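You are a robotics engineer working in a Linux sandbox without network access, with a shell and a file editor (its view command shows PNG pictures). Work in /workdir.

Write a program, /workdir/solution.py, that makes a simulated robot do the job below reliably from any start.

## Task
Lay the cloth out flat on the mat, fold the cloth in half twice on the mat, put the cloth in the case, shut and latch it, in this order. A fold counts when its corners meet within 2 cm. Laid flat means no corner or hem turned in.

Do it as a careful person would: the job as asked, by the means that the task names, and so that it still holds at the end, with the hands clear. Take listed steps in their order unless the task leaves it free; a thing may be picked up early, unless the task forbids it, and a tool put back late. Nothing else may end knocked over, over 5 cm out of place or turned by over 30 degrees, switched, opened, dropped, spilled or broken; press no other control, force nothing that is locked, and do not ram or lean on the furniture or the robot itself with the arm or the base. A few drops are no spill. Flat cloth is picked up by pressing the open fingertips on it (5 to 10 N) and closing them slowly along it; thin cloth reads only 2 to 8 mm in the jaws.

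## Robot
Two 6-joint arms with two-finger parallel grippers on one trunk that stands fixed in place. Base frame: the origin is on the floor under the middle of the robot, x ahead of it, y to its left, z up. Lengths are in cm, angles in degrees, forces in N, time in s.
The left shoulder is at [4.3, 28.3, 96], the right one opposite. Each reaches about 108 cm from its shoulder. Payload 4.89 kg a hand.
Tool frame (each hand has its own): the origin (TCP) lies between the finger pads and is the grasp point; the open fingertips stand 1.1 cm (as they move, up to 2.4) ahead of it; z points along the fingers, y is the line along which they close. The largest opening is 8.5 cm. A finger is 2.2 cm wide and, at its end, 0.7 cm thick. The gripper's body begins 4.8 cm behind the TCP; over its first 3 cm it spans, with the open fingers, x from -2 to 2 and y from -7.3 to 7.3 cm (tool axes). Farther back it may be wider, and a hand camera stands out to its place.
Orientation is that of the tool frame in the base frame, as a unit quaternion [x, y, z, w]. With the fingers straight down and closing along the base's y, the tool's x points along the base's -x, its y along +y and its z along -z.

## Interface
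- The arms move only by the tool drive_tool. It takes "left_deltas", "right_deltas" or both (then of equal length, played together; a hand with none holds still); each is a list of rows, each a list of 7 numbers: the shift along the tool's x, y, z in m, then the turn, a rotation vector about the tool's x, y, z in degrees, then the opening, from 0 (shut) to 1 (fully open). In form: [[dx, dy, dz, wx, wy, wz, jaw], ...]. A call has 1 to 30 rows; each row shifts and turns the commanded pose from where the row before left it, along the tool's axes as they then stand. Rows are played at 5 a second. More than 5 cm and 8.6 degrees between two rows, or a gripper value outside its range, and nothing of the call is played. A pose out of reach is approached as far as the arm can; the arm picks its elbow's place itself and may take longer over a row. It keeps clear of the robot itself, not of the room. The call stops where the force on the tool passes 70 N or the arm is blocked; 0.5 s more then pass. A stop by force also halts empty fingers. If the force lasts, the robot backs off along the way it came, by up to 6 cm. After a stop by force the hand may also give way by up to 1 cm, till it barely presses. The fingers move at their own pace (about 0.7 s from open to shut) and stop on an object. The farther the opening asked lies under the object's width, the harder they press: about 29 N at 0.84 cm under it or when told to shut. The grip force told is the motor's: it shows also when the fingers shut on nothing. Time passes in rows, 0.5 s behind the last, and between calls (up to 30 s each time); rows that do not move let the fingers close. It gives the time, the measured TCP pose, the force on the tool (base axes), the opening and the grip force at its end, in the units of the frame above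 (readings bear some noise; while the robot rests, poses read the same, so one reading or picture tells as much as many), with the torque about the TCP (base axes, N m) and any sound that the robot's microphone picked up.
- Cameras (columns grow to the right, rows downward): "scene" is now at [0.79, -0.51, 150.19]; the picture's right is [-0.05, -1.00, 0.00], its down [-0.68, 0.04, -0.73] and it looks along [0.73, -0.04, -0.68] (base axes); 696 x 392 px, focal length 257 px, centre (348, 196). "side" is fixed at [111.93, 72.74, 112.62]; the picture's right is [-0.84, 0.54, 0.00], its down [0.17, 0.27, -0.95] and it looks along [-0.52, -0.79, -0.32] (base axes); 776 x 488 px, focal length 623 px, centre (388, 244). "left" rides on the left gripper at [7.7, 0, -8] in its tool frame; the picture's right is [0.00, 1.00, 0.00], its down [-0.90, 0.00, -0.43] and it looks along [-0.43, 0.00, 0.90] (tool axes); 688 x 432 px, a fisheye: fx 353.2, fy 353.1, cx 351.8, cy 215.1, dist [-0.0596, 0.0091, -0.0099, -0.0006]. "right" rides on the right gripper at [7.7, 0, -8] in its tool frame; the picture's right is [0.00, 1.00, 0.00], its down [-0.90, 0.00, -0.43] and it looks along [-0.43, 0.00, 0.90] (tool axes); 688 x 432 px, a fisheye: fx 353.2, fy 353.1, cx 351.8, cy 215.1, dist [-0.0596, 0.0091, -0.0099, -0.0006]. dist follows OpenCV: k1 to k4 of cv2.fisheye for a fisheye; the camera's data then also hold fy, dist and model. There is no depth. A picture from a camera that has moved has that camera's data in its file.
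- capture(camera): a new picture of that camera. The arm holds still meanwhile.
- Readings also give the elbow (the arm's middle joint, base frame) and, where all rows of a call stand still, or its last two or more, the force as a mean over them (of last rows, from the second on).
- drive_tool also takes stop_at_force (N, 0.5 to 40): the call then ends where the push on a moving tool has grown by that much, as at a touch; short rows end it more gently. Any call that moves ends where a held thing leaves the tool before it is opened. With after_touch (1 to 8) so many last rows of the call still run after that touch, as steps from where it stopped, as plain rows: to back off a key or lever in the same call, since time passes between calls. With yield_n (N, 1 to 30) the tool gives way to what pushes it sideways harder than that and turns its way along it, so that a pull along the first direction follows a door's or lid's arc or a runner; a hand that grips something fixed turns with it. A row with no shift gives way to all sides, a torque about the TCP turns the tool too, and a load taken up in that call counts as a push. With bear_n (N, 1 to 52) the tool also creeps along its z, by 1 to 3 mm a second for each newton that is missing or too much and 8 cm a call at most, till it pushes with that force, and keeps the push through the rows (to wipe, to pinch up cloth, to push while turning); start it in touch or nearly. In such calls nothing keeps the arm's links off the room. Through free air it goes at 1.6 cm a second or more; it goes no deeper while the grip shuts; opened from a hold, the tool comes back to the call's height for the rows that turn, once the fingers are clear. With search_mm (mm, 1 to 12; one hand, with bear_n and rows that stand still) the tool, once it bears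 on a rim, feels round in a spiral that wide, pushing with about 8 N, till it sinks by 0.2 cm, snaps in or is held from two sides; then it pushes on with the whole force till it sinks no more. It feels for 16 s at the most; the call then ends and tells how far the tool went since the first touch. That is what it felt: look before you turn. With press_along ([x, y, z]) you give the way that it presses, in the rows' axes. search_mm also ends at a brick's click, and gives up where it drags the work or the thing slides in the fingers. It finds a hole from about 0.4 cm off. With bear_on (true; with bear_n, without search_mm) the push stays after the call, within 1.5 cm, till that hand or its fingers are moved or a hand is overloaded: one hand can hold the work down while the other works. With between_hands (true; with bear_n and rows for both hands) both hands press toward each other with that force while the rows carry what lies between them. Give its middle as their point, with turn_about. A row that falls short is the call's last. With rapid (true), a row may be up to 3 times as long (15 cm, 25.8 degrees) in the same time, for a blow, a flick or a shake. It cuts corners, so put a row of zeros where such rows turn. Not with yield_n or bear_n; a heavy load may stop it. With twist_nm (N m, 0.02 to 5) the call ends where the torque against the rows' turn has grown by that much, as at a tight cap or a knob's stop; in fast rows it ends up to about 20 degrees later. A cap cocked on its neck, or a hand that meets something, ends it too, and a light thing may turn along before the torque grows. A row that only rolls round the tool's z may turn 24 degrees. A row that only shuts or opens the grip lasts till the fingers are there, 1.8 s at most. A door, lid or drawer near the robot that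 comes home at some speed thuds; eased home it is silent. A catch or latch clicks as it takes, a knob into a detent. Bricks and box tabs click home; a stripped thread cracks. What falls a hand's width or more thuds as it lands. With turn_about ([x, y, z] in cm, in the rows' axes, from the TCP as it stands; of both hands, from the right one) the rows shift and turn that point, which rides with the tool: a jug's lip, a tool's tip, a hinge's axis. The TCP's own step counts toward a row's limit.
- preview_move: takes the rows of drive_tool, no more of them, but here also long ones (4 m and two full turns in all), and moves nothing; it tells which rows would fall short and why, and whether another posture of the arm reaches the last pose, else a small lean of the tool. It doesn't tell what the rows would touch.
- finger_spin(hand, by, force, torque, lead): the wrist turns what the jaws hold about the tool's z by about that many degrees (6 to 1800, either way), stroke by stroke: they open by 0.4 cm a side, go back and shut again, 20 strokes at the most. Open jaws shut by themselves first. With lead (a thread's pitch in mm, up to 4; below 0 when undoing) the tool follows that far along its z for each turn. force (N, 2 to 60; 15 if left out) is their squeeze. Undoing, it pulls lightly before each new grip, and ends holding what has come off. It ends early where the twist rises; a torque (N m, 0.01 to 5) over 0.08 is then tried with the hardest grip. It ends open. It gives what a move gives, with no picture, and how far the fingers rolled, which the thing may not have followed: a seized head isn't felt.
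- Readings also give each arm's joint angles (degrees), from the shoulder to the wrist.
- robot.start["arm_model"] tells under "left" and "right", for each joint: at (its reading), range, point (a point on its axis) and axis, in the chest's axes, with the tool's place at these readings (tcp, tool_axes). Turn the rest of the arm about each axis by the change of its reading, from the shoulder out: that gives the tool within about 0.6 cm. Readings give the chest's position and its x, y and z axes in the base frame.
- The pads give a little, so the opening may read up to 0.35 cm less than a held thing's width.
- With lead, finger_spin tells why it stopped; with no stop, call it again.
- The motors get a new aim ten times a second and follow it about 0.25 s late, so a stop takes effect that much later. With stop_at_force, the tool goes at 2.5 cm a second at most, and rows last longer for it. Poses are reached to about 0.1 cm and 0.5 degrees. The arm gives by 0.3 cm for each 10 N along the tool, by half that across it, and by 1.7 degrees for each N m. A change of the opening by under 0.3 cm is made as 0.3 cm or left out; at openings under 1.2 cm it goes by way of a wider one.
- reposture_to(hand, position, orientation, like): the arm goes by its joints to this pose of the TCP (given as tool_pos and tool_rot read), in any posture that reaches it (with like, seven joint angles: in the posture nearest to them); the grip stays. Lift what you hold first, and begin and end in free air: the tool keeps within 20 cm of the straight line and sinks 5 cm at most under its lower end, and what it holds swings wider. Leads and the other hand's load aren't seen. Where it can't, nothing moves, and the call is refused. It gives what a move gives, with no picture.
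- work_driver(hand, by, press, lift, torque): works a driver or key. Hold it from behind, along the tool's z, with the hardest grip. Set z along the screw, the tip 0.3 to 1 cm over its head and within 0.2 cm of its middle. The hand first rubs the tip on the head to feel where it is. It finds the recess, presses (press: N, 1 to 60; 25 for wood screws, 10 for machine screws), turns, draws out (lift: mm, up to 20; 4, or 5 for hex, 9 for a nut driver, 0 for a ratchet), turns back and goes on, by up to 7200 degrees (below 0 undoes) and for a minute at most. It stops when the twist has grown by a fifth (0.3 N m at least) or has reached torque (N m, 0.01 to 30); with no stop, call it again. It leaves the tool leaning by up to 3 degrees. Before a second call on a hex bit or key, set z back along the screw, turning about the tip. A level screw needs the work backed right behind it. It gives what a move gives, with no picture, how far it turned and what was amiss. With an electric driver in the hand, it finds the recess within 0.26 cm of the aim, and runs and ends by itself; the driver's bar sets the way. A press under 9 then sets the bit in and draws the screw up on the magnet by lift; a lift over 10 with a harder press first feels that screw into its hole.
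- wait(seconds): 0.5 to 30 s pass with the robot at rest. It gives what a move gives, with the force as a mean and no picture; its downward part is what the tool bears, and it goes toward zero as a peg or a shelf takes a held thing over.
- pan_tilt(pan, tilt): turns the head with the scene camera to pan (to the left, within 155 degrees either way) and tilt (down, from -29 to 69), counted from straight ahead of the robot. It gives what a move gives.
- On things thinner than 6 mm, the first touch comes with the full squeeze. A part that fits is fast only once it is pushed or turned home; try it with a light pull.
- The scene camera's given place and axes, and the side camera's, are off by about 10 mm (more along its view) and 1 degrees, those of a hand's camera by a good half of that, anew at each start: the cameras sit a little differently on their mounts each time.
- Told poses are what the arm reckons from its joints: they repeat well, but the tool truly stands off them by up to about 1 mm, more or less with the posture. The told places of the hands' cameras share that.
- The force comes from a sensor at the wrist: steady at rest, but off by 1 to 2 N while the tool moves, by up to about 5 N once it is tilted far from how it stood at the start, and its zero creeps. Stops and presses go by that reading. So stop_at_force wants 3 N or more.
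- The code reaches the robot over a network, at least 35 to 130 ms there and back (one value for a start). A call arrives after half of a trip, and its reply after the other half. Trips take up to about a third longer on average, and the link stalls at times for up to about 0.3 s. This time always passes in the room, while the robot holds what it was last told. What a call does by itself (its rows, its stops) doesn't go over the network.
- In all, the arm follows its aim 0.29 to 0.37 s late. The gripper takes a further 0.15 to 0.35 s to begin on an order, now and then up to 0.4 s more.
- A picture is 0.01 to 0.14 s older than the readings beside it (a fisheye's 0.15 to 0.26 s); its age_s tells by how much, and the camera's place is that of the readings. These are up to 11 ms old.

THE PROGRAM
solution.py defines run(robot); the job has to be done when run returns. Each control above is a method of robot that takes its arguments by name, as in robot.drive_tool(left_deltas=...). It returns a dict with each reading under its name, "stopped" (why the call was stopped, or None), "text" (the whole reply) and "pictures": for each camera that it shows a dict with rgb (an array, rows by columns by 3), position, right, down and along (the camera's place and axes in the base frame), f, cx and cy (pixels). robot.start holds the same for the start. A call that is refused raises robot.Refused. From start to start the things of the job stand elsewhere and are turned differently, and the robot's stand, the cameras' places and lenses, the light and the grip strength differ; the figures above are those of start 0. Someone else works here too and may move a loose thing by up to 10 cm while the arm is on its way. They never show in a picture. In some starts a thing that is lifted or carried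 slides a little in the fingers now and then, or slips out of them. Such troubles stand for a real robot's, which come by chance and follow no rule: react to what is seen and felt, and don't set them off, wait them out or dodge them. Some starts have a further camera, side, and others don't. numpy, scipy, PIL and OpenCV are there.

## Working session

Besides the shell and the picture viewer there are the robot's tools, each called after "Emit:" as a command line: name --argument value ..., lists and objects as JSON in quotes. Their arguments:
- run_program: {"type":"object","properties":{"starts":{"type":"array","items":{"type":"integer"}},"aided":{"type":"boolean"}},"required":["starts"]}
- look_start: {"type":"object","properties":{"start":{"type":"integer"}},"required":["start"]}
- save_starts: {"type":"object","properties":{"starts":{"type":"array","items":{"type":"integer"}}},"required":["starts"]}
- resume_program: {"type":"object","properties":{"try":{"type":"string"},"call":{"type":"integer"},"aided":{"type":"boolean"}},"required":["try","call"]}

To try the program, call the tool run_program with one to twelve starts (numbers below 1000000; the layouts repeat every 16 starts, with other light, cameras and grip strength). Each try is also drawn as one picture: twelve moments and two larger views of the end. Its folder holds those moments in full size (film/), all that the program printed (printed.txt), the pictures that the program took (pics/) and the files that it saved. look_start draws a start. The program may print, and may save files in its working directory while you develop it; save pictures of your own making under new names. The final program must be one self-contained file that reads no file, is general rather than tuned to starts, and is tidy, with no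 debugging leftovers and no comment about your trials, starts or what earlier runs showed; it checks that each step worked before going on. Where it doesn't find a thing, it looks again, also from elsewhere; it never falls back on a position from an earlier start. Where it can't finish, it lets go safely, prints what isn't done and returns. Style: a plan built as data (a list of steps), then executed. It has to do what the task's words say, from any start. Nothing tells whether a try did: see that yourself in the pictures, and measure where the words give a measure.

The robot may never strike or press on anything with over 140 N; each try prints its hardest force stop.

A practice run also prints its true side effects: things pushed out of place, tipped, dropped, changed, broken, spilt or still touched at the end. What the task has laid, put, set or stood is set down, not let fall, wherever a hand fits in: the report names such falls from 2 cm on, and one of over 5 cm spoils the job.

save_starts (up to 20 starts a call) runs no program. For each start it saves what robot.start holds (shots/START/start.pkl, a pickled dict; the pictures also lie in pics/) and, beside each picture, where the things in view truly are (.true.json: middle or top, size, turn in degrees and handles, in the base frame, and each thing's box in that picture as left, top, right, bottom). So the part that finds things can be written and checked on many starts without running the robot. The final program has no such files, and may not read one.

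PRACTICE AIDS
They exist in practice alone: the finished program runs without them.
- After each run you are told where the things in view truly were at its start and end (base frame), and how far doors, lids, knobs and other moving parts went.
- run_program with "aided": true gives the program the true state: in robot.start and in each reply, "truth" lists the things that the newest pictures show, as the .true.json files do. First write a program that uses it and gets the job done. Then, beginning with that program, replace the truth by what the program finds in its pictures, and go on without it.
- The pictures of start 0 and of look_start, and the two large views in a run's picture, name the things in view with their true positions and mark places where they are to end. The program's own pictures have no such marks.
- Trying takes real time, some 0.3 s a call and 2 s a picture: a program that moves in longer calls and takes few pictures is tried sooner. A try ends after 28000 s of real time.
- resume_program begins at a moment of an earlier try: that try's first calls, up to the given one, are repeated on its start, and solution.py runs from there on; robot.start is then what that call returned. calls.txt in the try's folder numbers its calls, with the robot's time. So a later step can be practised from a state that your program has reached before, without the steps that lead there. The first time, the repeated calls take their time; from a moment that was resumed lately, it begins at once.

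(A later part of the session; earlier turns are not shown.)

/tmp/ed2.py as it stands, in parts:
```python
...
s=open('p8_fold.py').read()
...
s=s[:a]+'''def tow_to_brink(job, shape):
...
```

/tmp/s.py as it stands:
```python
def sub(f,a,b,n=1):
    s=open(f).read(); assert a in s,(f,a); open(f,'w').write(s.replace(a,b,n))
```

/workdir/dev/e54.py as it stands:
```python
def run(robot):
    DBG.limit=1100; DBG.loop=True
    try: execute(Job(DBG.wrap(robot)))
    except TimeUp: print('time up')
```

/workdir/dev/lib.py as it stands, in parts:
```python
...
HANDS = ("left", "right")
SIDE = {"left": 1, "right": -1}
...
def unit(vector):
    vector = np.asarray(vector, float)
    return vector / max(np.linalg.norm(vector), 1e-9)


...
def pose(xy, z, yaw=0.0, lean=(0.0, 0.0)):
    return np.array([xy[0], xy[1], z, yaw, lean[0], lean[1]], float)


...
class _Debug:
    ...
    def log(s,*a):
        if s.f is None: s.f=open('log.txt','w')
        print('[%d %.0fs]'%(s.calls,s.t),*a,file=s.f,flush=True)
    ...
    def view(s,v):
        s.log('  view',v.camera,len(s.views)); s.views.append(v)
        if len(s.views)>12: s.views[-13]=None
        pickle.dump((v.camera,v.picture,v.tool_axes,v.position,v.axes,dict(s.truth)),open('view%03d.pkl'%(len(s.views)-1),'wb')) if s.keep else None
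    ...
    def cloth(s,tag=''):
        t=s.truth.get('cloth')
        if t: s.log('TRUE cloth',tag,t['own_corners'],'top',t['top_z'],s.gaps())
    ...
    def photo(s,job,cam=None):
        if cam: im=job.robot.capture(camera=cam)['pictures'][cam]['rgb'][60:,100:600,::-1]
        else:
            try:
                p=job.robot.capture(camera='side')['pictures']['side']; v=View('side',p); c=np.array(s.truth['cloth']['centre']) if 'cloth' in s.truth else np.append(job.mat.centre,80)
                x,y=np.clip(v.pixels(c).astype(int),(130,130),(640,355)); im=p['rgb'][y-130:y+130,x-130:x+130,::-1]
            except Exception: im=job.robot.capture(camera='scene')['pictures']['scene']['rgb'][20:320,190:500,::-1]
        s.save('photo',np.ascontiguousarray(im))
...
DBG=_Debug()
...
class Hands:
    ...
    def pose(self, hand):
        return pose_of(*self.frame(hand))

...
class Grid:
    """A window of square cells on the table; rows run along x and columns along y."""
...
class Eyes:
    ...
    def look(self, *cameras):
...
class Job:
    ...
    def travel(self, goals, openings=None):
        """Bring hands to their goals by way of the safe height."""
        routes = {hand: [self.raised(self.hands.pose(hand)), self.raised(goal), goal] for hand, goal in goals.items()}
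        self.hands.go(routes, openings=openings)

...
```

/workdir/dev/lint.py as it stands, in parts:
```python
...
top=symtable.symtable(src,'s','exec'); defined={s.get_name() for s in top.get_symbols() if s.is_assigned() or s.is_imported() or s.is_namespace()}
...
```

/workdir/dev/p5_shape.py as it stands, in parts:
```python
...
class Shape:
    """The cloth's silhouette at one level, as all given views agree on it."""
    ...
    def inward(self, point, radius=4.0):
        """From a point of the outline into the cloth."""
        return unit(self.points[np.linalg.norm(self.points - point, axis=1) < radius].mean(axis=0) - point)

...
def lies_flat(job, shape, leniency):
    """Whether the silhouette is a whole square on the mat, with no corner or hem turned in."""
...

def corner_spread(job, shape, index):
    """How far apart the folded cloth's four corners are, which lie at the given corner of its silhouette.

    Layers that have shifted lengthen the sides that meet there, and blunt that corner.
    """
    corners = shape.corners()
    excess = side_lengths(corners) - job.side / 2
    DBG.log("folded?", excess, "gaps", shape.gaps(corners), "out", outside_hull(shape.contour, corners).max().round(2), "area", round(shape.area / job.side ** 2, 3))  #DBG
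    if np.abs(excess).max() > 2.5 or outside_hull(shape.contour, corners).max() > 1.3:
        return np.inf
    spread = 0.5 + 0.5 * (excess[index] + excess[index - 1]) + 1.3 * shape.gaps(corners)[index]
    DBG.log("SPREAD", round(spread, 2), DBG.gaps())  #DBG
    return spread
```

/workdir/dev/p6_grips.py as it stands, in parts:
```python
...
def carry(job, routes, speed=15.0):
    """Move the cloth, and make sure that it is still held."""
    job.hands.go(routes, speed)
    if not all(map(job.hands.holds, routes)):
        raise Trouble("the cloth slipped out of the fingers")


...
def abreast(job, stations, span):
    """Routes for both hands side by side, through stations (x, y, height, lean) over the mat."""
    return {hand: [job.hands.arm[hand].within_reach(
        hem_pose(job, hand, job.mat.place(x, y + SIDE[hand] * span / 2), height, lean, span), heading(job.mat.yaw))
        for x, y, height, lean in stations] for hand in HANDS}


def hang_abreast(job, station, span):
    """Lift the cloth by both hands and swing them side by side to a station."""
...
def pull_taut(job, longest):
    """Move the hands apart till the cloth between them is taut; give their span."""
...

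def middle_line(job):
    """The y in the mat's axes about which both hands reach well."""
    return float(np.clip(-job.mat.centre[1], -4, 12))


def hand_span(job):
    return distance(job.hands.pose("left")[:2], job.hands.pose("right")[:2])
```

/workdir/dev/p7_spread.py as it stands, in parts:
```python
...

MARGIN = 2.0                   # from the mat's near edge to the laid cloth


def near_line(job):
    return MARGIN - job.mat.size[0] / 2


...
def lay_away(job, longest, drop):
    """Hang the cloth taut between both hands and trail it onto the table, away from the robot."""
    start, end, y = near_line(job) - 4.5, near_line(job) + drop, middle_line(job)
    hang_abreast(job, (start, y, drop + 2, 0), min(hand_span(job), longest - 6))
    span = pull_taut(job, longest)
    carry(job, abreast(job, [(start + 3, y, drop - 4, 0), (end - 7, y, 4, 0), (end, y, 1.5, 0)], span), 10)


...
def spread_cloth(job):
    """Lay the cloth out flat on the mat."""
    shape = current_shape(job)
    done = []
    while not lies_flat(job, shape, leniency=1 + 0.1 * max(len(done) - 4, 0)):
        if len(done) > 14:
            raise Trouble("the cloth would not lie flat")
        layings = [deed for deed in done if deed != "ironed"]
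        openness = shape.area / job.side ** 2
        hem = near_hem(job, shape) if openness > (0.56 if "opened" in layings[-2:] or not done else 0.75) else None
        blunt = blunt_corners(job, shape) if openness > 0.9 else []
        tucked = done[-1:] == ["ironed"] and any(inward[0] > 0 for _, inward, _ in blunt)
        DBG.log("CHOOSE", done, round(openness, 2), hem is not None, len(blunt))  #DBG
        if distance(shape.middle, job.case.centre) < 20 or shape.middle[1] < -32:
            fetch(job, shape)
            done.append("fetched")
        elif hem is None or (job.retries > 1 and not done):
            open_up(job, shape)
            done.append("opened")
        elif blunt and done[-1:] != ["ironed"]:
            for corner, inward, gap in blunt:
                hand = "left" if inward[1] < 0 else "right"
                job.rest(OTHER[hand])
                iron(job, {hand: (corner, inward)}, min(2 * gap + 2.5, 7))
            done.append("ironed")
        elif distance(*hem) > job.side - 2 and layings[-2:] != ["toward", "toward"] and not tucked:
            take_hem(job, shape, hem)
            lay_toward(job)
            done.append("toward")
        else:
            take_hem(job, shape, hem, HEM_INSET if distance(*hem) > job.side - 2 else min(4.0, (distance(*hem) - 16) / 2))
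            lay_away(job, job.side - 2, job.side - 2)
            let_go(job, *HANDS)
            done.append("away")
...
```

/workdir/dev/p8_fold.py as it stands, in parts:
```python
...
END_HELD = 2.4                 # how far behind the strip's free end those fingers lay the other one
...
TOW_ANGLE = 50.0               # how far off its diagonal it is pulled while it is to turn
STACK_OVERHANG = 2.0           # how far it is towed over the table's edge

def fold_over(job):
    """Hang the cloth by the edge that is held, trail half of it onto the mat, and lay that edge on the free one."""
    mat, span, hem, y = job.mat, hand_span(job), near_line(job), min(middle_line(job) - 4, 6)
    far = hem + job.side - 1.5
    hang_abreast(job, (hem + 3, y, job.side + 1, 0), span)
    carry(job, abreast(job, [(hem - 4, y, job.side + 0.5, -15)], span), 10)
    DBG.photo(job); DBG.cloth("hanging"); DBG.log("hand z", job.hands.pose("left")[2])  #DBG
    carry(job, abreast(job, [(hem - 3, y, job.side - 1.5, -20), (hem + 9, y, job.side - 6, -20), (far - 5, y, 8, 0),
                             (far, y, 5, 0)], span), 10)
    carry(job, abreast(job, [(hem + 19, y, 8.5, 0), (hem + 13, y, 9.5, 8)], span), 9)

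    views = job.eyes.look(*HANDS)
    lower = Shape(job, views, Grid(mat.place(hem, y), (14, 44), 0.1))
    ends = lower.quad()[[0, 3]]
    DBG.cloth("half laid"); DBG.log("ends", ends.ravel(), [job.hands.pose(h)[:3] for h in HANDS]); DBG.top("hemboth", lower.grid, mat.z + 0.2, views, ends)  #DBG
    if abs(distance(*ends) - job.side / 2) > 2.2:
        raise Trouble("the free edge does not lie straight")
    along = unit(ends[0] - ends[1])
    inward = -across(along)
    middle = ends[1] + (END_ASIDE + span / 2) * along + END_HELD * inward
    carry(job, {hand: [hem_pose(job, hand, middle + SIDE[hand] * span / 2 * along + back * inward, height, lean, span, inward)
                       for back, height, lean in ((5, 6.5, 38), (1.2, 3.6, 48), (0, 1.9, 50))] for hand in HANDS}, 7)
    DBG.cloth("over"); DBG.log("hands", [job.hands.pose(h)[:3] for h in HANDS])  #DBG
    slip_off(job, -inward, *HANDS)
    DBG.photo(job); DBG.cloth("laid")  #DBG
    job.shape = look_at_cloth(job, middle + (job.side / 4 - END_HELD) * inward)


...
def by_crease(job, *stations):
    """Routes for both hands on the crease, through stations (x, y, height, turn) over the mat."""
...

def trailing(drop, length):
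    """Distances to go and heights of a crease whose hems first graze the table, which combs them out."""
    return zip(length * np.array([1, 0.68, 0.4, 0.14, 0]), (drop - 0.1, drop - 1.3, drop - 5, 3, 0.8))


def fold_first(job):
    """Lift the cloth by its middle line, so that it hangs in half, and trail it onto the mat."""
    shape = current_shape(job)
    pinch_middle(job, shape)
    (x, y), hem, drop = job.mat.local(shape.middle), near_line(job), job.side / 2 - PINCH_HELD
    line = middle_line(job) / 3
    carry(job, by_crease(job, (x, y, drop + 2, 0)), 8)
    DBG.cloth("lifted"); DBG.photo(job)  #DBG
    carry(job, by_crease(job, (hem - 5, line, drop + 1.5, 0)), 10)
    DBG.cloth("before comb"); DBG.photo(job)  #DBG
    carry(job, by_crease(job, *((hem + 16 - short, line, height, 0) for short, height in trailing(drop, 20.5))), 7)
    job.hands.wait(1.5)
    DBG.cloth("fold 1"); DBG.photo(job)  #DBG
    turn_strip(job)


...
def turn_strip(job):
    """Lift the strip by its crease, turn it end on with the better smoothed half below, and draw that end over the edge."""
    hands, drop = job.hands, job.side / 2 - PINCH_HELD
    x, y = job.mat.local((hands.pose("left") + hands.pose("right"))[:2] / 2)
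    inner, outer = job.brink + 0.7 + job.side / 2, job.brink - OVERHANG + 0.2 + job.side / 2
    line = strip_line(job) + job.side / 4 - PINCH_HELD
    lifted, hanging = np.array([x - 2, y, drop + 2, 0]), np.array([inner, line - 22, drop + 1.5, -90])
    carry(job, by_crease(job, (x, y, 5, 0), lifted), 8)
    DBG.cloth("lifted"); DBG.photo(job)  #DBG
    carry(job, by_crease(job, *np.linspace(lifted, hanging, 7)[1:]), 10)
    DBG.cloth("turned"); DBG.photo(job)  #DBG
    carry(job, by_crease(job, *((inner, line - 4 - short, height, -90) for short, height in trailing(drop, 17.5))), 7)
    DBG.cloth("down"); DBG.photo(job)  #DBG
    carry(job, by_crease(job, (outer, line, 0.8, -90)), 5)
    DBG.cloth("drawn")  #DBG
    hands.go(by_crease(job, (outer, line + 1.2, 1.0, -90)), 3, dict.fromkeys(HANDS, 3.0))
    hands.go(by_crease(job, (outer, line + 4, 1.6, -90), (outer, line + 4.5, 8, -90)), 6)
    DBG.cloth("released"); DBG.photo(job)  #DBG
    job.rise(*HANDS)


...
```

```bash
cd /workdir; cat /tmp/an11.py; python3 /tmp/an11.py 103 | cut -c1-220; python3 /tmp/an5.py 103 | cut -c1-330
```

```text
# ply offsets in cloth axes (u along first crease to the open end, v from first crease to hems)
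import re,sys,glob,numpy as np
from ast import literal_eval as L
np.set_printoptions(precision=1,suppress=True,floatmode='fixed',sign=' ')
AX={'released':[[-1,0],[0,-1]],'face':[[-1,0],[0,-1]],'laid':[[-1,0],[0,-1]],'towed':[[0,-1],[1,0]],'face2':[[0,-1],[1,0]],'stowed':[[0,1],[1,0]]}
rows=[]
for run in sys.argv[1].split(','):
  for d in sorted(glob.glob('runs/'+run+'_*')):
    H=None
    for l in open(d+'/log.txt'):
        if 'STEP lay' in l or 'TROUBLE' in l: H=None
        if H is not None:
            m=re.search(r'places (\[.*?\]) (\[.*?\]) (\[.*?\])',l)
            if m: row['oh2' if 'towed' in row else 'oh']=m[3]
            m=re.search(r'SPREAD (\S+)',l)
            if m: row['e2' if 'towed' in row else 'e']=m[1]
            m=re.search(r'FACE (\[.*?\])',l)
            if m and 'towed' not in row: row['F']=row.get('F','')+m[1]
        m=re.search(r'TRUE cloth (.*?) (\[\[.*?\]\])',l)
        if not m: continue
        K=np.array(L(m[2])); t=m[1]
        if t=='pinched':
            left=np.argsort(-K[:,1])[:2]; right=np.argsort(-K[:,1])[2:]
            H=right[np.argsort(K[right,0])]; F=left[np.argsort(K[left,0])]; row={'n':run+'/'+d.split('start')[1]}; rows.append(row)
        if H is None: continue
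        if t=='face' and 'towed' in row: t='face2'
        if t in AX:
            A=np.array(AX[t]); f=lambda v:A@v[:2]
            row[t]=(f(K[H[1]]-K[H[0]]),f(K[F[1]]-K[F[0]]),f(K[H].mean(0)-K[F].mean(0)),max(np.linalg.norm(a-b) for a in K for b in K))
for r in rows:
    if 'laid' not in r: continue
    print(r['n'],'oh',r.get('oh'),r.get('F'),'est',r.get('e'),'oh2',r.get('oh2'),'est2',r.get('e2'))
    for k in ('released','laid','towed','stowed'):
        if k in r: print('      %-8s'%k,'H',r[k][0],'F',r[k][1],*(['H-F',r[k][2],'max %.1f'%r[k][3]] if k!='released' else []))
103/100 oh [2.3 2.3] [0.25, 0.25] est 1.53 oh2 [1.7] est2 0.98
      released H [ 0.4  0.4] F [ 1.7 -1.4]
      laid     H [-0.2  0.3] F [-1.8 -2.1] H-F [ 0.5  1.6] max 3.1
      towed    H [-0.2  0.2] F [-1.6 -1.8] H-F [ 0.2  1.4] max 2.6
      stowed   H [ 0.7 -0.2] F [-1.6 -1.1] H-F [ 1.0  0.6] max 2.8
103/101 oh [2.7  2.31] [0.2, 0.2] est 2.37 oh2 None est2 None
      released H [ 0.5  0.3] F [ 0.7 -0.1]
      laid     H [ 0.0  0.5] F [-0.8  0.0] H-F [-0.6  1.3] max 1.9
103/103 oh [2.8 2.6] [0.21, 0.24] est 1.61 oh2 [1.9] est2 2.06
      released H [ 0.2 -0.1] F [ 0.6  0.6]
      laid     H [ 0.0  0.0] F [-0.4  0.3] H-F [-0.3  0.8] max 1.0
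      towed    H [-0.1 -0.1] F [-0.1  0.6] H-F [-0.6  0.2] max 0.9
      stowed   H [-0.1  0.0] F [-0.9  0.8] H-F [ 0.3 -0.3] max 1.4
103/106 oh [3.  3.2] [0.21, 0.21] est 1.62 oh2 [2.2] est2 1.18
      released H [ 0.7  0.1] F [ 0.9 -0.1]
      laid     H [-0.2  0.3] F [-0.5 -0.4] H-F [-0.2  1.0] max 1.4
      towed    H [-0.2  0.2] F [-0.4  0.0] H-F [-0.4  0.9] max 1.2
      stowed   H [ 0.7  0.1] F [-1.3  0.4] H-F [ 0.5  0.2] max 1.5
103/107 oh [2.6 3.4] [0.24, 0.19] est 1.43 oh2 [1.7] est2 1.59
      released H [ 1.0  0.5] F [ 0.8  0.2]
      laid     H [-0.5 -0.2] F [-0.7 -0.1] H-F [ 0.0 -0.0] max 1.2
      towed    H [-0.6 -0.2] F [-0.4  0.2] H-F [-0.2 -0.4] max 1.3
      stowed   H [-0.2 -0.1] F [-1.2  0.2] H-F [ 0.5 -0.9] max 1.6
103/107 oh [2.5 3.2] [0.19, 0.19] est 1.53 oh2 [1.9] est2 1.67
      released H [ 0.1  0.0] F [ 0.7  0.1]
      laid     H [-0.5 -0.1] F [-0.4 -0.2] H-F [-0.0  0.7] max 0.9
      towed    H [-0.5 -0.1] F [-0.4  0.2] H-F [-0.3  0.2] max 0.9
      stowed   H [-0.2 -0.4] F [-1.4  0.6] H-F [ 0.4 -0.2] max 1.5
103/108 oh [2.8 2.7] [0.24, 0.24] est 1.4 oh2 [1.9] est2 2.0
      released H [ 0.5  0.6] F [ 0.2 -0.4]
      laid     H [-0.4  0.2] F [ 0.1 -0.5] H-F [-0.4  0.5] max 1.6
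      towed    H [-0.6  0.0] F [-0.1  0.0] H-F [-0.4  0.2] max 1.3
      stowed   H [-0.5  0.3] F [-0.7  0.3] H-F [ 0.2 -0.1] max 0.9
103/111 oh [2.5 2.9] [0.2, 0.23] est 1.38 oh2 [2.] est2 1.61
      released H [ 0.3  0.4] F [ 0.5 -0.2]
      laid     H [ 0.1  0.3] F [-0.4 -0.1] H-F [-0.4  0.3] max 0.7
      towed    H [-0.1  0.2] F [-0.4  0.1] H-F [-0.6 -0.1] max 0.8
      stowed   H [ 0.1  0.0] F [-1.4  0.4] H-F [ 0.3 -0.2] max 1.5
103/96 oh [2.6 3.2] [0.19, 0.25] est 1.23 oh2 [1.4] est2 2.64
      released H [ 0.1  0.6] F [ 0.5 -0.1]
      laid     H [ 0.6  0.5] F [-0.8  0.3] H-F [-0.5 -0.1] max 1.2
      towed    H [ 0.5  0.2] F [-0.8  0.7] H-F [-0.5 -0.6] max 1.2
      stowed   H [ 0.8 -0.1] F [-1.1  0.2] H-F [ 0.6 -1.5] max 2.5
103/96 oh [2.3  2.11] [0.19, 0.25] est 1.08 oh2 [2.3] est2 2.03
      released H [ 0.3  0.5] F [ 0.9 -0.4]
      laid     H [ 0.2  0.2] F [-1.7 -1.7] H-F [ 0.7  1.1] max 2.7
      towed    H [-0.1  0.0] F [-1.6 -1.6] H-F [ 0.5  0.7] max 2.3
      stowed   H [ 0.3 -0.4] F [-2.3 -1.1] H-F [ 0.8 -0.3] max 2.9
103/97 oh [2.6 2.8] [0.25, 0.25] est 1.57 oh2 [1.4] est2 1.92
      released H [-0.1  0.3] F [-0.2  0.0]
      laid     H [-0.1 -0.1] F [-0.2  0.8] H-F [-0.3  0.4] max 1.0
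      towed    H [-0.8  0.1] F [-0.1  0.9] H-F [-0.7  0.5] max 1.5
      stowed   H [-1.0  0.5] F [-0.5  0.6] H-F [ 0.2  0.2] max 1.1
103/98 oh [2.5 3. ] [0.24, 0.2] est 0.81 oh2 [1.9] est2 2.43
      released H [ 2.6  1.2] F [ 0.8 -0.3]
      laid     H [ 1.6  1.3] F [-1.2  0.3] H-F [-0.3 -0.6] max 2.3
      towed    H [ 1.6  1.4] F [-1.3  0.3] H-F [-0.4 -0.9] max 2.4
      stowed   H [ 1.5  1.8] F [-1.7  0.4] H-F [ 0.6 -1.4] max 2.7
103/99 oh [2.1 2.6] [0.19, 0.19] est 1.27 oh2 [2.01] est2 2.0
      released H [ 0.9  0.4] F [ 2.3 -1.7]
      laid     H [ 0.0  0.0] F [-0.5 -0.3] H-F [-0.1  0.2] max 1.0
      towed    H [-0.2 -0.1] F [-0.3  0.1] H-F [-0.4 -0.2] max 1.0
      stowed   H [-0.1  0.0] F [-2.1 -1.0] H-F [ 1.3 -0.7] max 3.1
00 
   @129 lay the cloth out flat: <0.25> f? | l2/45:.25 <0.40> L31.9 r0/45:.25 S33.5 <0.45> l3/45:.25 S20.3 <0.87> f? | FACE[0.2, 0.17] S24.7 <1.00> f? 
   @316 fold the cloth once: l1/45:.2(14) 
   @374 fold the cloth again: FACE[0.25, 0.25] <0.27> 
   @424 put the cloth in the case: r1/45:.17(15) FACE[0.25] 
   @521 lay the cloth out flat: <0.26> f? | r1/45:.2(7) <0.31> f? | l2/45:.2(5) <0.30> L22.5 l3/45:.2 <0.45> L31.4 r1/45:.2 S31.8 <0.40> l2/45:.2 S18.7 <0.78> f? | FACE[0.25, 0.17] S23.7 <0.96> f? | FACE[0.25, 1.09] FACE[0.2, 0.2] S22.2 <0.94> f? | <0.92> f? | FACE[1.04, 0.2] FACE[0.2, 0.2] S22.9 <0.95> f? | FACE[0.17, 0.17] S24
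01 
   @127 lay the cloth out flat: <0.30> f? | l2/45:.2 <0.33> L25.0 r0/45:.2 S25.6 <0.49> l3/45:.23 S21.9 <0.77> f? | FACE[0.17, 0.17] S24.4 <0.99> f? 
   @330 fold the cloth once: l3/45:.2(14) 
   @387 fold the cloth again: FACE[0.2, 0.2] <0.27> !!the corners do not meet on the mat!! 
   @446 lay the cloth out flat: f? | l3/45:.17(12) <0.30> L25.5 r2/45:.41 r2/0:.41 r2/-45:.2 S25.1 <0.50> l1/45:.29 l3/0:.0* l1/-45:.2 S25.4 <0.49> f? | l0/45:.2 <0.31> L30.8 r2/45:.2 S33.7 <0.43> l1/45:.32 l1/0:.0* l1/-45:.2 S24.5 <0.66> f? | FACE[0.17, 0.17] S19.3 <0.98> f? | <0.93> f? | FACE[0.17, 0.17] S24.7 <1.00> f? | <1.0
   @1034 fold the cloth once: l1/-45:.23(14) 
   @1091 fold the cloth again:
03 
   @130 lay the cloth out flat: <0.27> f? | l2/45:.24 <0.23> L15.7 l0/45:.21 <0.39> L24.7 r3/45:.21 S27.9 <0.44> l0/45:.24 S18.2 <0.74> f? | FACE[0.15, 0.15] S24.4 <0.99> f? 
   @378 fold the cloth once: l1/45:.24(14) 
   @436 fold the cloth again: FACE[0.21, 0.24] <0.27> 
   @486 put the cloth in the case: r2/45:.21(18) FACE[0.24] 
   @580 lay the cloth out flat: <0.27> f? | r3/45:.21(9) <0.26> f? | l2/45:.24(5) <0.24> L18.5 l0/45:.24 <0.40> L26.1 r2/45:.24 S30.8 <0.42> l1/45:.0* l1/0:.0* l1/-45:.0* l1/45:.0* !!the fingers did not get hold of the cloth!! 
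   @887 lay the cloth out flat: <0.21> f? | l2/45:.27(6) <0.22> L21.4 l0/45:.33 l0/0:.33 l0/-45:.21 <0.30> L19.9 l2/45:.09* l2/0:.36 l2/-45:.36
04 
   @128 lay the cloth out flat: <0.27> f? | l2/45:.2 <0.35> L27.9 r0/45:.2 S30.3 <0.52> l3/45:.59 l1/0:.0* l1/-45:.2 S25.0 <0.83> f? | FACE[0.2, 0.16] S24.4 <1.00> f? 
   @390 fold the cloth once: l2/-45:.2(14) 
   @448 fold the cloth again: FACE[0.23, 0.23] !!the free edge does not lie straight!! 
   @496 lay the cloth out flat: <0.27> f? | l1/45:.2 <0.41> L29.5 r3/45:.23 S28.4 <0.42> l2/45:.0* l2/0:.2 S18.8 <0.29> f? | l2/45:.23 <0.22> L22.0 l3/45:.16 <0.44> L26.0 r1/45:.12* r1/0:.2 S21.7 <0.36> l0/45:.2 S12.8 <0.39> f? | l0/45:.2 <0.40> L28.2 r2/45:.2 S30.9 <0.43> l3/45:.2 S20.3 <0.45> f? | l2/45:.31 l2/0:.27(6) <0.30> 
06 
   @126 lay the cloth out flat: <0.25> f? | l3/45:.28 <0.28> L22.9 l2/45:.21 <0.41> L29.2 r0/45:.21 S29.1 <0.46> l1/45:.21 S20.8 <0.86> f? | FACE[0.17, 0.17] S24.2 <1.00> f? | FACE[0.17, 0.17] S24.6 <1.00> f? 
   @444 fold the cloth once: l3/45:.21(13) 
   @504 fold the cloth again: FACE[0.21, 0.21] <0.28> 
   @555 put the cloth in the case: r3/45:.17(17) FACE[0.24] 
   @653 lay the cloth out flat: <0.26> f? | r3/45:.21(8) <0.30> f? | l3/45:.28 <0.44> L26.7 r0/45:.21 S26.3 <0.75> <0.75> f? | FACE[0.21, 0.17] S19.3 <0.94> f? | <0.98> f? | FACE[0.21, 0.21] S24.3 <0.99> f? | <1.00> f? 
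   @1004 fold the cloth once: l3/45:.21(13) 
   @1062 fold the cloth again: FACE[0.21, 0.24]
07 
   @120 lay the cloth out flat: <0.25> f? | l2/45:.24 <0.35> L27.1 r0/45:.19 S29.2 <0.38> l3/45:.24 S17.1 <0.83> f? | FACE[0.16, 0.16] S24.0 <1.00> f? 
   @311 fold the cloth once: l2/45:.19(14) 
   @365 fold the cloth again: FACE[0.24, 0.19] <0.27> 
   @414 put the cloth in the case: r0/45:.19(17) FACE[0.24] 
   @502 lay the cloth out flat: <0.27> f? | r0/45:.16(9) <0.29> f? | l1/45:.24 <0.41> L28.8 r0/45:.19 S27.7 <0.53> l1/45:.24 S19.9 <0.77> f? | FACE[0.16, 0.16] S23.9 <0.99> f? 
   @745 fold the cloth once: l2/45:.24(14) 
   @801 fold the cloth again: FACE[0.19, 0.19] <0.27> 
   @850 put the cloth in the case: r1/45:.19(17) FACE[0.24] 
   @945 lay the cloth out flat: <0.27> f? | r1/45:.19(9) <0.27> f? | l3/45:.19 <0.29> L16.2 l1/45:.19(9) <0.40> L24.5 r2/45:.24
08 
   @126 lay the cloth out flat: <0.34> f? | l3/45:.29 <0.40> L27.3 r0/45:.2 S29.7 <0.45> l0/45:.2 S16.6 <0.46> f? | l1/45:.36 l1/0:.36 l1/-45:.29 <0.47> L25.9 r3/45:.2 S26.9 <0.41> l2/45:.0* l2/0:.16 S22.5 <0.92> f? | FACE[0.16, 0.2] S24.3 <0.99> f? 
   @533 fold the cloth once: l0/0:.24(14) 
   @591 fold the cloth again: FACE[0.24, 0.24] <0.27> 
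   @640 put the cloth in the case: r0/0:.2(18) FACE[0.24] 
   @736 lay the cloth out flat: <0.27> f? | r0/0:.2(9) <0.27> f? | l0/45:.24 <0.44> L31.9 r2/45:.2 S32.4 <0.45> l3/45:.2 S19.7 <0.86> f? | FACE[0.2, 0.2] S24.5 <1.00> f? 
   @980 fold the cloth once: l1/45:.2(14) 
   @1038 fold the cloth again: FACE[0.2, 0.29] !!the free edge does not lie straight!! 
   @1087 lay the cloth out flat: <0.28> f? |
11 
   @128 lay the cloth out flat: <0.26> f? | l2/45:.23 <0.35> L22.9 l0/45:.2 <0.43> L29.1 r2/45:.2 S28.2 <0.45> l1/45:.2 S20.7 <0.86> f? | FACE[0.16, 0.16] S24.6 <1.00> f? 
   @383 fold the cloth once: l3/45:.2(14) 
   @441 fold the cloth again: FACE[0.2, 0.23] <0.26> 
   @492 put the cloth in the case: r3/45:.2(18) FACE[0.23] 
   @586 lay the cloth out flat: <0.27> f? | r3/45:.2(8) <0.28> f? | l0/45:.85 l0/0:.23 <0.32> L27.7 r2/45:.12 r2/0:.2(6) S27.0 <0.40> l1/45:.2 S14.1 <0.51> f? | l0/45:.2 <0.42> L33.9 r2/45:.23 S34.2 <0.48> l1/45:.2 S20.7 <0.85> f? | FACE[0.16, 0.16] S25.0 <1.00> f? | <1.00> f? | FACE[0.16, 0.16] S24.4 <1.00> f? |
96 
   @120 lay the cloth out flat: <0.30> f? | l0/45:.25 <0.35> L25.6 r2/45:.25 S24.5 <0.48> l3/45:.25 S21.7 <0.83> f? | FACE[0.15, 0.19] S24.1 <1.00> f? 
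   @323 fold the cloth once: l3/45:.19(14) 
   @379 fold the cloth again: FACE[0.19, 0.25] <0.27> 
   @428 put the cloth in the case: r1/45:.15(17) FACE[0.19] !!the cloth has come unfolded in the case!! 
   @526 lay the cloth out flat: <0.27> f? | r1/45:.19(9) <0.28> f? | l3/45:.4 l3/0:.28 <0.35> L27.7 r1/45:.25 S28.3 <0.45> l0/45:.19 S19.5 <0.81> f? | FACE[0.15, 0.15] S24.5 <0.99> f? | <0.99> f? | FACE[0.15, 0.15] S24.5 <1.00> f? | <1.00> f? 
   @865 fold the cloth once: l3/45:.19(13) 
   @923 fold the cloth again: FACE[0.19, 0.25] <0.27> 
   @973 put the cloth in the case: r3/45:.19(15) FACE[0.25] 
   @1067 lay the cloth out flat: <0.27> f? | r3/45:.19(7)
97 
   @124 lay the cloth out flat: <0.25> f? | l2/45:.2 <0.31> L22.5 l0/45:.17 <0.53> L25.9 r2/45:.2 S27.6 <0.43> l0/45:.48 l0/0:.2 S19.5 <0.78> f? | FACE[0.17, 0.17] S24.6 <1.00> f? | <1.00> f? 
   @419 fold the cloth once: l0/0:.2(14) !!the fingers did not take the cloth by its ver!! 
   @462 lay the cloth out flat: <0.88> f? | FACE[0.17, 0.17] S24.6 <1.00> f? 
   @516 fold the cloth once: l0/0:.25(14) 
   @572 fold the cloth again: FACE[0.25, 0.25] <0.27> 
   @621 put the cloth in the case: r1/0:.17(18) FACE[0.25] 
   @710 lay the cloth out flat: <0.27> f? | r1/0:.2(9) <0.29> f? | l1/45:.2 <0.43> L21.8 l3/45:.0* l3/0:.2 <0.37> L27.1 r1/45:.2 S30.2 <0.39> l2/45:.2 S22.7 <0.68> f? | FACE[0.17, 0.17] S24.6 <1.00> f? 
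   @1032 fold the cloth once: l2/45:.2(14) 
   @1084 fold the cloth again:
98 
   @133 lay the cloth out flat: <0.25> f? | l2/45:.36 l2/0:.24 <0.37> L28.6 r0/45:.24 S31.1 <0.37> l1/45:.2(5) S17.4 <0.79> f? | FACE[0.2, 0.16] S22.4 <1.00> f? 
   @356 fold the cloth once: l2/45:.24(13) 
   @413 fold the cloth again: FACE[0.24, 0.2] <0.26> 
   @464 put the cloth in the case: r3/45:.16(16) FACE[0.24] 
   @558 lay the cloth out flat: <0.27> f? | r3/45:.2(7) <0.32> f? | l2/45:.2 <0.30> L29.1 r0/45:.16 S29.3 <0.53> l3/45:.2 S23.2 <0.75> f? | FACE[0.24, 0.16] S25.1 <1.00> f? | <0.99> f? | FACE[0.16, 0.16] S24.6 <1.00> f? | <0.99> f? | FACE[0.16, 0.16] S24.5 <1.00> f? | <0.99> f? | FACE[0.16, 0.16] S23.9 <1.00> f? | <1.00> f? |
99 
   @154 lay the cloth out flat: <0.32> f? | l2/45:.19 <0.32> L26.9 r0/45:.16 S24.0 <0.42> l1/45:.19 S13.8 <0.67> f? | FACE[0.16, 0.16] S24.3 <0.98> f? | FACE[0.16, 0.16] S24.4 <0.99> f? | FACE[0.16, 0.16] S24.2 <0.99> f? | <0.91> f? | FACE[0.16, 0.19] S20.9 <1.00> f? 
   @606 fold the cloth once: l1/45:.19(13) 
   @663 fold the cloth again: FACE[0.19, 0.19] <0.27> 
   @714 put the cloth in the case: r1/45:.19(18) FACE[0.26] 
   @808 lay the cloth out flat: <0.27> f? | r1/45:.19(7) <0.30> f? | l3/45:.16 <0.39> L27.0 r1/45:.16 S29.2 <0.47> l0/45:.32 l2/0:.19 S22.3 <0.65> f? | FACE[0.16, 0.16] S19.9 <0.98> f? |
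parity 0 turn 0 9 miss 0 thick 3
parity 0 turn 45 61 miss 3 thick 9
parity 1 turn 0 8 miss 4 thick 1
parity 1 turn 45 44 miss 5 thick 4
```

```bash
cd /workdir/dev; cat > /tmp/ed.py <<'EOF'
exec(open('/tmp/s.py').read())
sub('p6_grips.py','''def middle_line(job):''','''def combing(job, drop):
    """Stations (x, height) that lower a hanging hem before the table's edge and draw it over, which combs it out."""
    return [(job.brink + x, height) for x, height in
            ((-5.5, drop + 1.5), (-5, drop - 5.5), (0.45 * drop, 0.45 * drop), (0.92 * drop, 0.22 * drop))]


def middle_line(job):''')
sub('p7_spread.py','''    """Hang the cloth taut between both hands and trail it onto the table, away from the robot."""
    start, end, y = near_line(job) - 4.5, near_line(job) + drop, middle_line(job)
    hang_abreast(job, (start, y, drop + 2, 0), min(hand_span(job), longest - 6))
    span = pull_taut(job, longest)
    carry(job, abreast(job, [(start + 3, y, drop - 4, 0), (end - 7, y, 4, 0), (end, y, 1.5, 0)], span), 10)
''','''    """Hang the cloth taut between both hands and trail it onto the table, away from the robot."""
    y = middle_line(job)
    hang_abreast(job, (job.brink + 4, y, drop + 2, 0), min(hand_span(job), longest - 6))
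    span = pull_taut(job, longest)
    carry(job, abreast(job, [(x, y, height, 0) for x, height in (*combing(job, drop), (near_line(job) + drop, 1.5))], span), 10)
''')
sub('p8_fold.py','''    carry(job, abreast(job, [(hem - 4, y, job.side + 0.5, -15)], span), 10)
    DBG.photo(job); DBG.cloth("hanging"); DBG.log("hand z", job.hands.pose("left")[2])  #DBG
    carry(job, abreast(job, [(hem - 3, y, job.side - 1.5, -20), (hem + 9, y, job.side - 6, -20), (far - 5, y, 8, 0),
                             (far, y, 5, 0)], span), 10)
''','''    comb = [(x, y, height, -15) for x, height in combing(job, job.side - END_HELD)]
    carry(job, abreast(job, comb[:2], span), 10); DBG.photo(job); DBG.cloth("hanging"); comb = comb[2:]  #DBG
    carry(job, abreast(job, [*comb, (far, y, 5, 0)], span), 10)
''')
sub('p8_fold.py','''    carry(job, by_crease(job, (hem - 5, line, drop + 1.5, 0)), 10)
    DBG.cloth("before comb"); DBG.photo(job)  #DBG
    carry(job, by_crease(job, *((hem + 16 - short, line, height, 0) for short, height in trailing(drop, 20.5))), 7)
''','''    comb = [(x, line, height, 0) for x, height in combing(job, drop)]
    carry(job, by_crease(job, *comb[:2]), 8); DBG.cloth("before comb"); DBG.photo(job); comb = comb[2:]  #DBG
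    carry(job, by_crease(job, *comb, (hem + 16, line, 0.8, 0)), 8)
''')
sub('p8_fold.py','''def trailing(drop, length):
    """Distances to go and heights of a crease whose hems first graze the table, which combs them out."""
    return zip(length * np.array([1, 0.68, 0.4, 0.14, 0]), (drop - 0.1, drop - 1.3, drop - 5, 3, 0.8))


''','')
sub('p8_fold.py','''    carry(job, by_crease(job, *((inner, line - 4 - short, height, -90) for short, height in trailing(drop, 17.5))), 7)
''','''    grazing = ((21.5, drop - 0.1), (15.9, drop - 1.3), (11, drop - 5), (6.5, 3), (4, 0.8))
    carry(job, by_crease(job, *((inner, line - short, height, -90) for short, height in grazing)), 7)
''')
sub('p8_fold.py','STACK_OVERHANG = 2.0 ','STACK_OVERHANG = 2.15')
sub('p5_shape.py','''def corner_spread(job, shape, index):''','''def corner_rises(job, shape):
    """How far each corner of the flat cloth curls up: seen from low over the middle, it then juts out."""
    corners = shape.corners()
    spots = {hand: shape.middle + (0, 13 * SIDE[hand]) for hand in HANDS}
    job.travel({hand: pose(spot, job.mat.z + 4.5, 90 * SIDE[hand]) for hand, spot in spots.items()}, dict.fromkeys(HANDS, 0))
    lows, rises = job.eyes.look(*HANDS), []
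    for index, corner in enumerate(corners):
        way, low = unit(corner - shape.middle), lows[index // 2]
        close = Shape(job, [low], Grid(corner, 14, 0.1))
        DBG.top("rise", close.grid, job.mat.z + 0.2, [low], [corner])  #DBG
        slopes = [(corner - view.position[:2]) @ way / (view.position[2] - job.mat.z) for view in (low, *shape.views)]
        jut = (close.contour @ way).max(initial=-np.inf) - (shape.contour @ way).max()
        rises.append(jut / (slopes[0] - min(slopes[1:])))
    DBG.log("RISES", np.round(rises, 2), "at", corners.ravel()); DBG.cloth("rises")  #DBG
    return np.array(rises)


def corner_spread(job, shape, index):''')
sub('p7_spread.py','''    done = []
    while not lies_flat(job, shape, leniency=1 + 0.1 * max(len(done) - 4, 0)):
        if len(done) > 14:
''','''    done = []
    while True:
        leniency = 1 + 0.1 * max(len(done) - 4, 0)
        flat = lies_flat(job, shape, leniency)
        if flat and corner_rises(job, shape).max() < CURLED * leniency ** 2:
            break
        if len(done) > 14:
''')
sub('p7_spread.py','''        tucked = done[-1:] == ["ironed"] and any(inward[0] > 0 for _, inward, _ in blunt)
''','''        turn_over = flat or done[-1:] == ["ironed"] and any(inward[0] > 0 for _, inward, _ in blunt)
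''')
sub('p7_spread.py','and not tucked:','and not turn_over:')
sub('p7_spread.py','elif blunt and done[-1:] != ["ironed"]:','elif blunt and not flat and done[-1:] != ["ironed"]:')
sub('p7_spread.py','''MARGIN = 2.0                   # from the mat's near edge to the laid cloth
''','''MARGIN = 2.0                   # from the mat's near edge to the laid cloth
CURLED = 1.4                   # a corner that stands so high would double over in the folding
''')
EOF
python3 /tmp/ed.py && python3 build.py e54.py && python3 lint.py 2>&1 | tail -5; grep -n "def sub" -A8 /tmp/s.py
```

```text
unused local wall in carrying_route
unused local front in carrying_route
unused local flip in carrying_route
unused globals {'pick'}
long lines 
1:def sub(f,a,b,n=1):
2-    s=open(f).read(); assert a in s,(f,a); open(f,'w').write(s.replace(a,b,n))
```

```bash
rm -f /tmp/lock*
```

```text
(no output)
```

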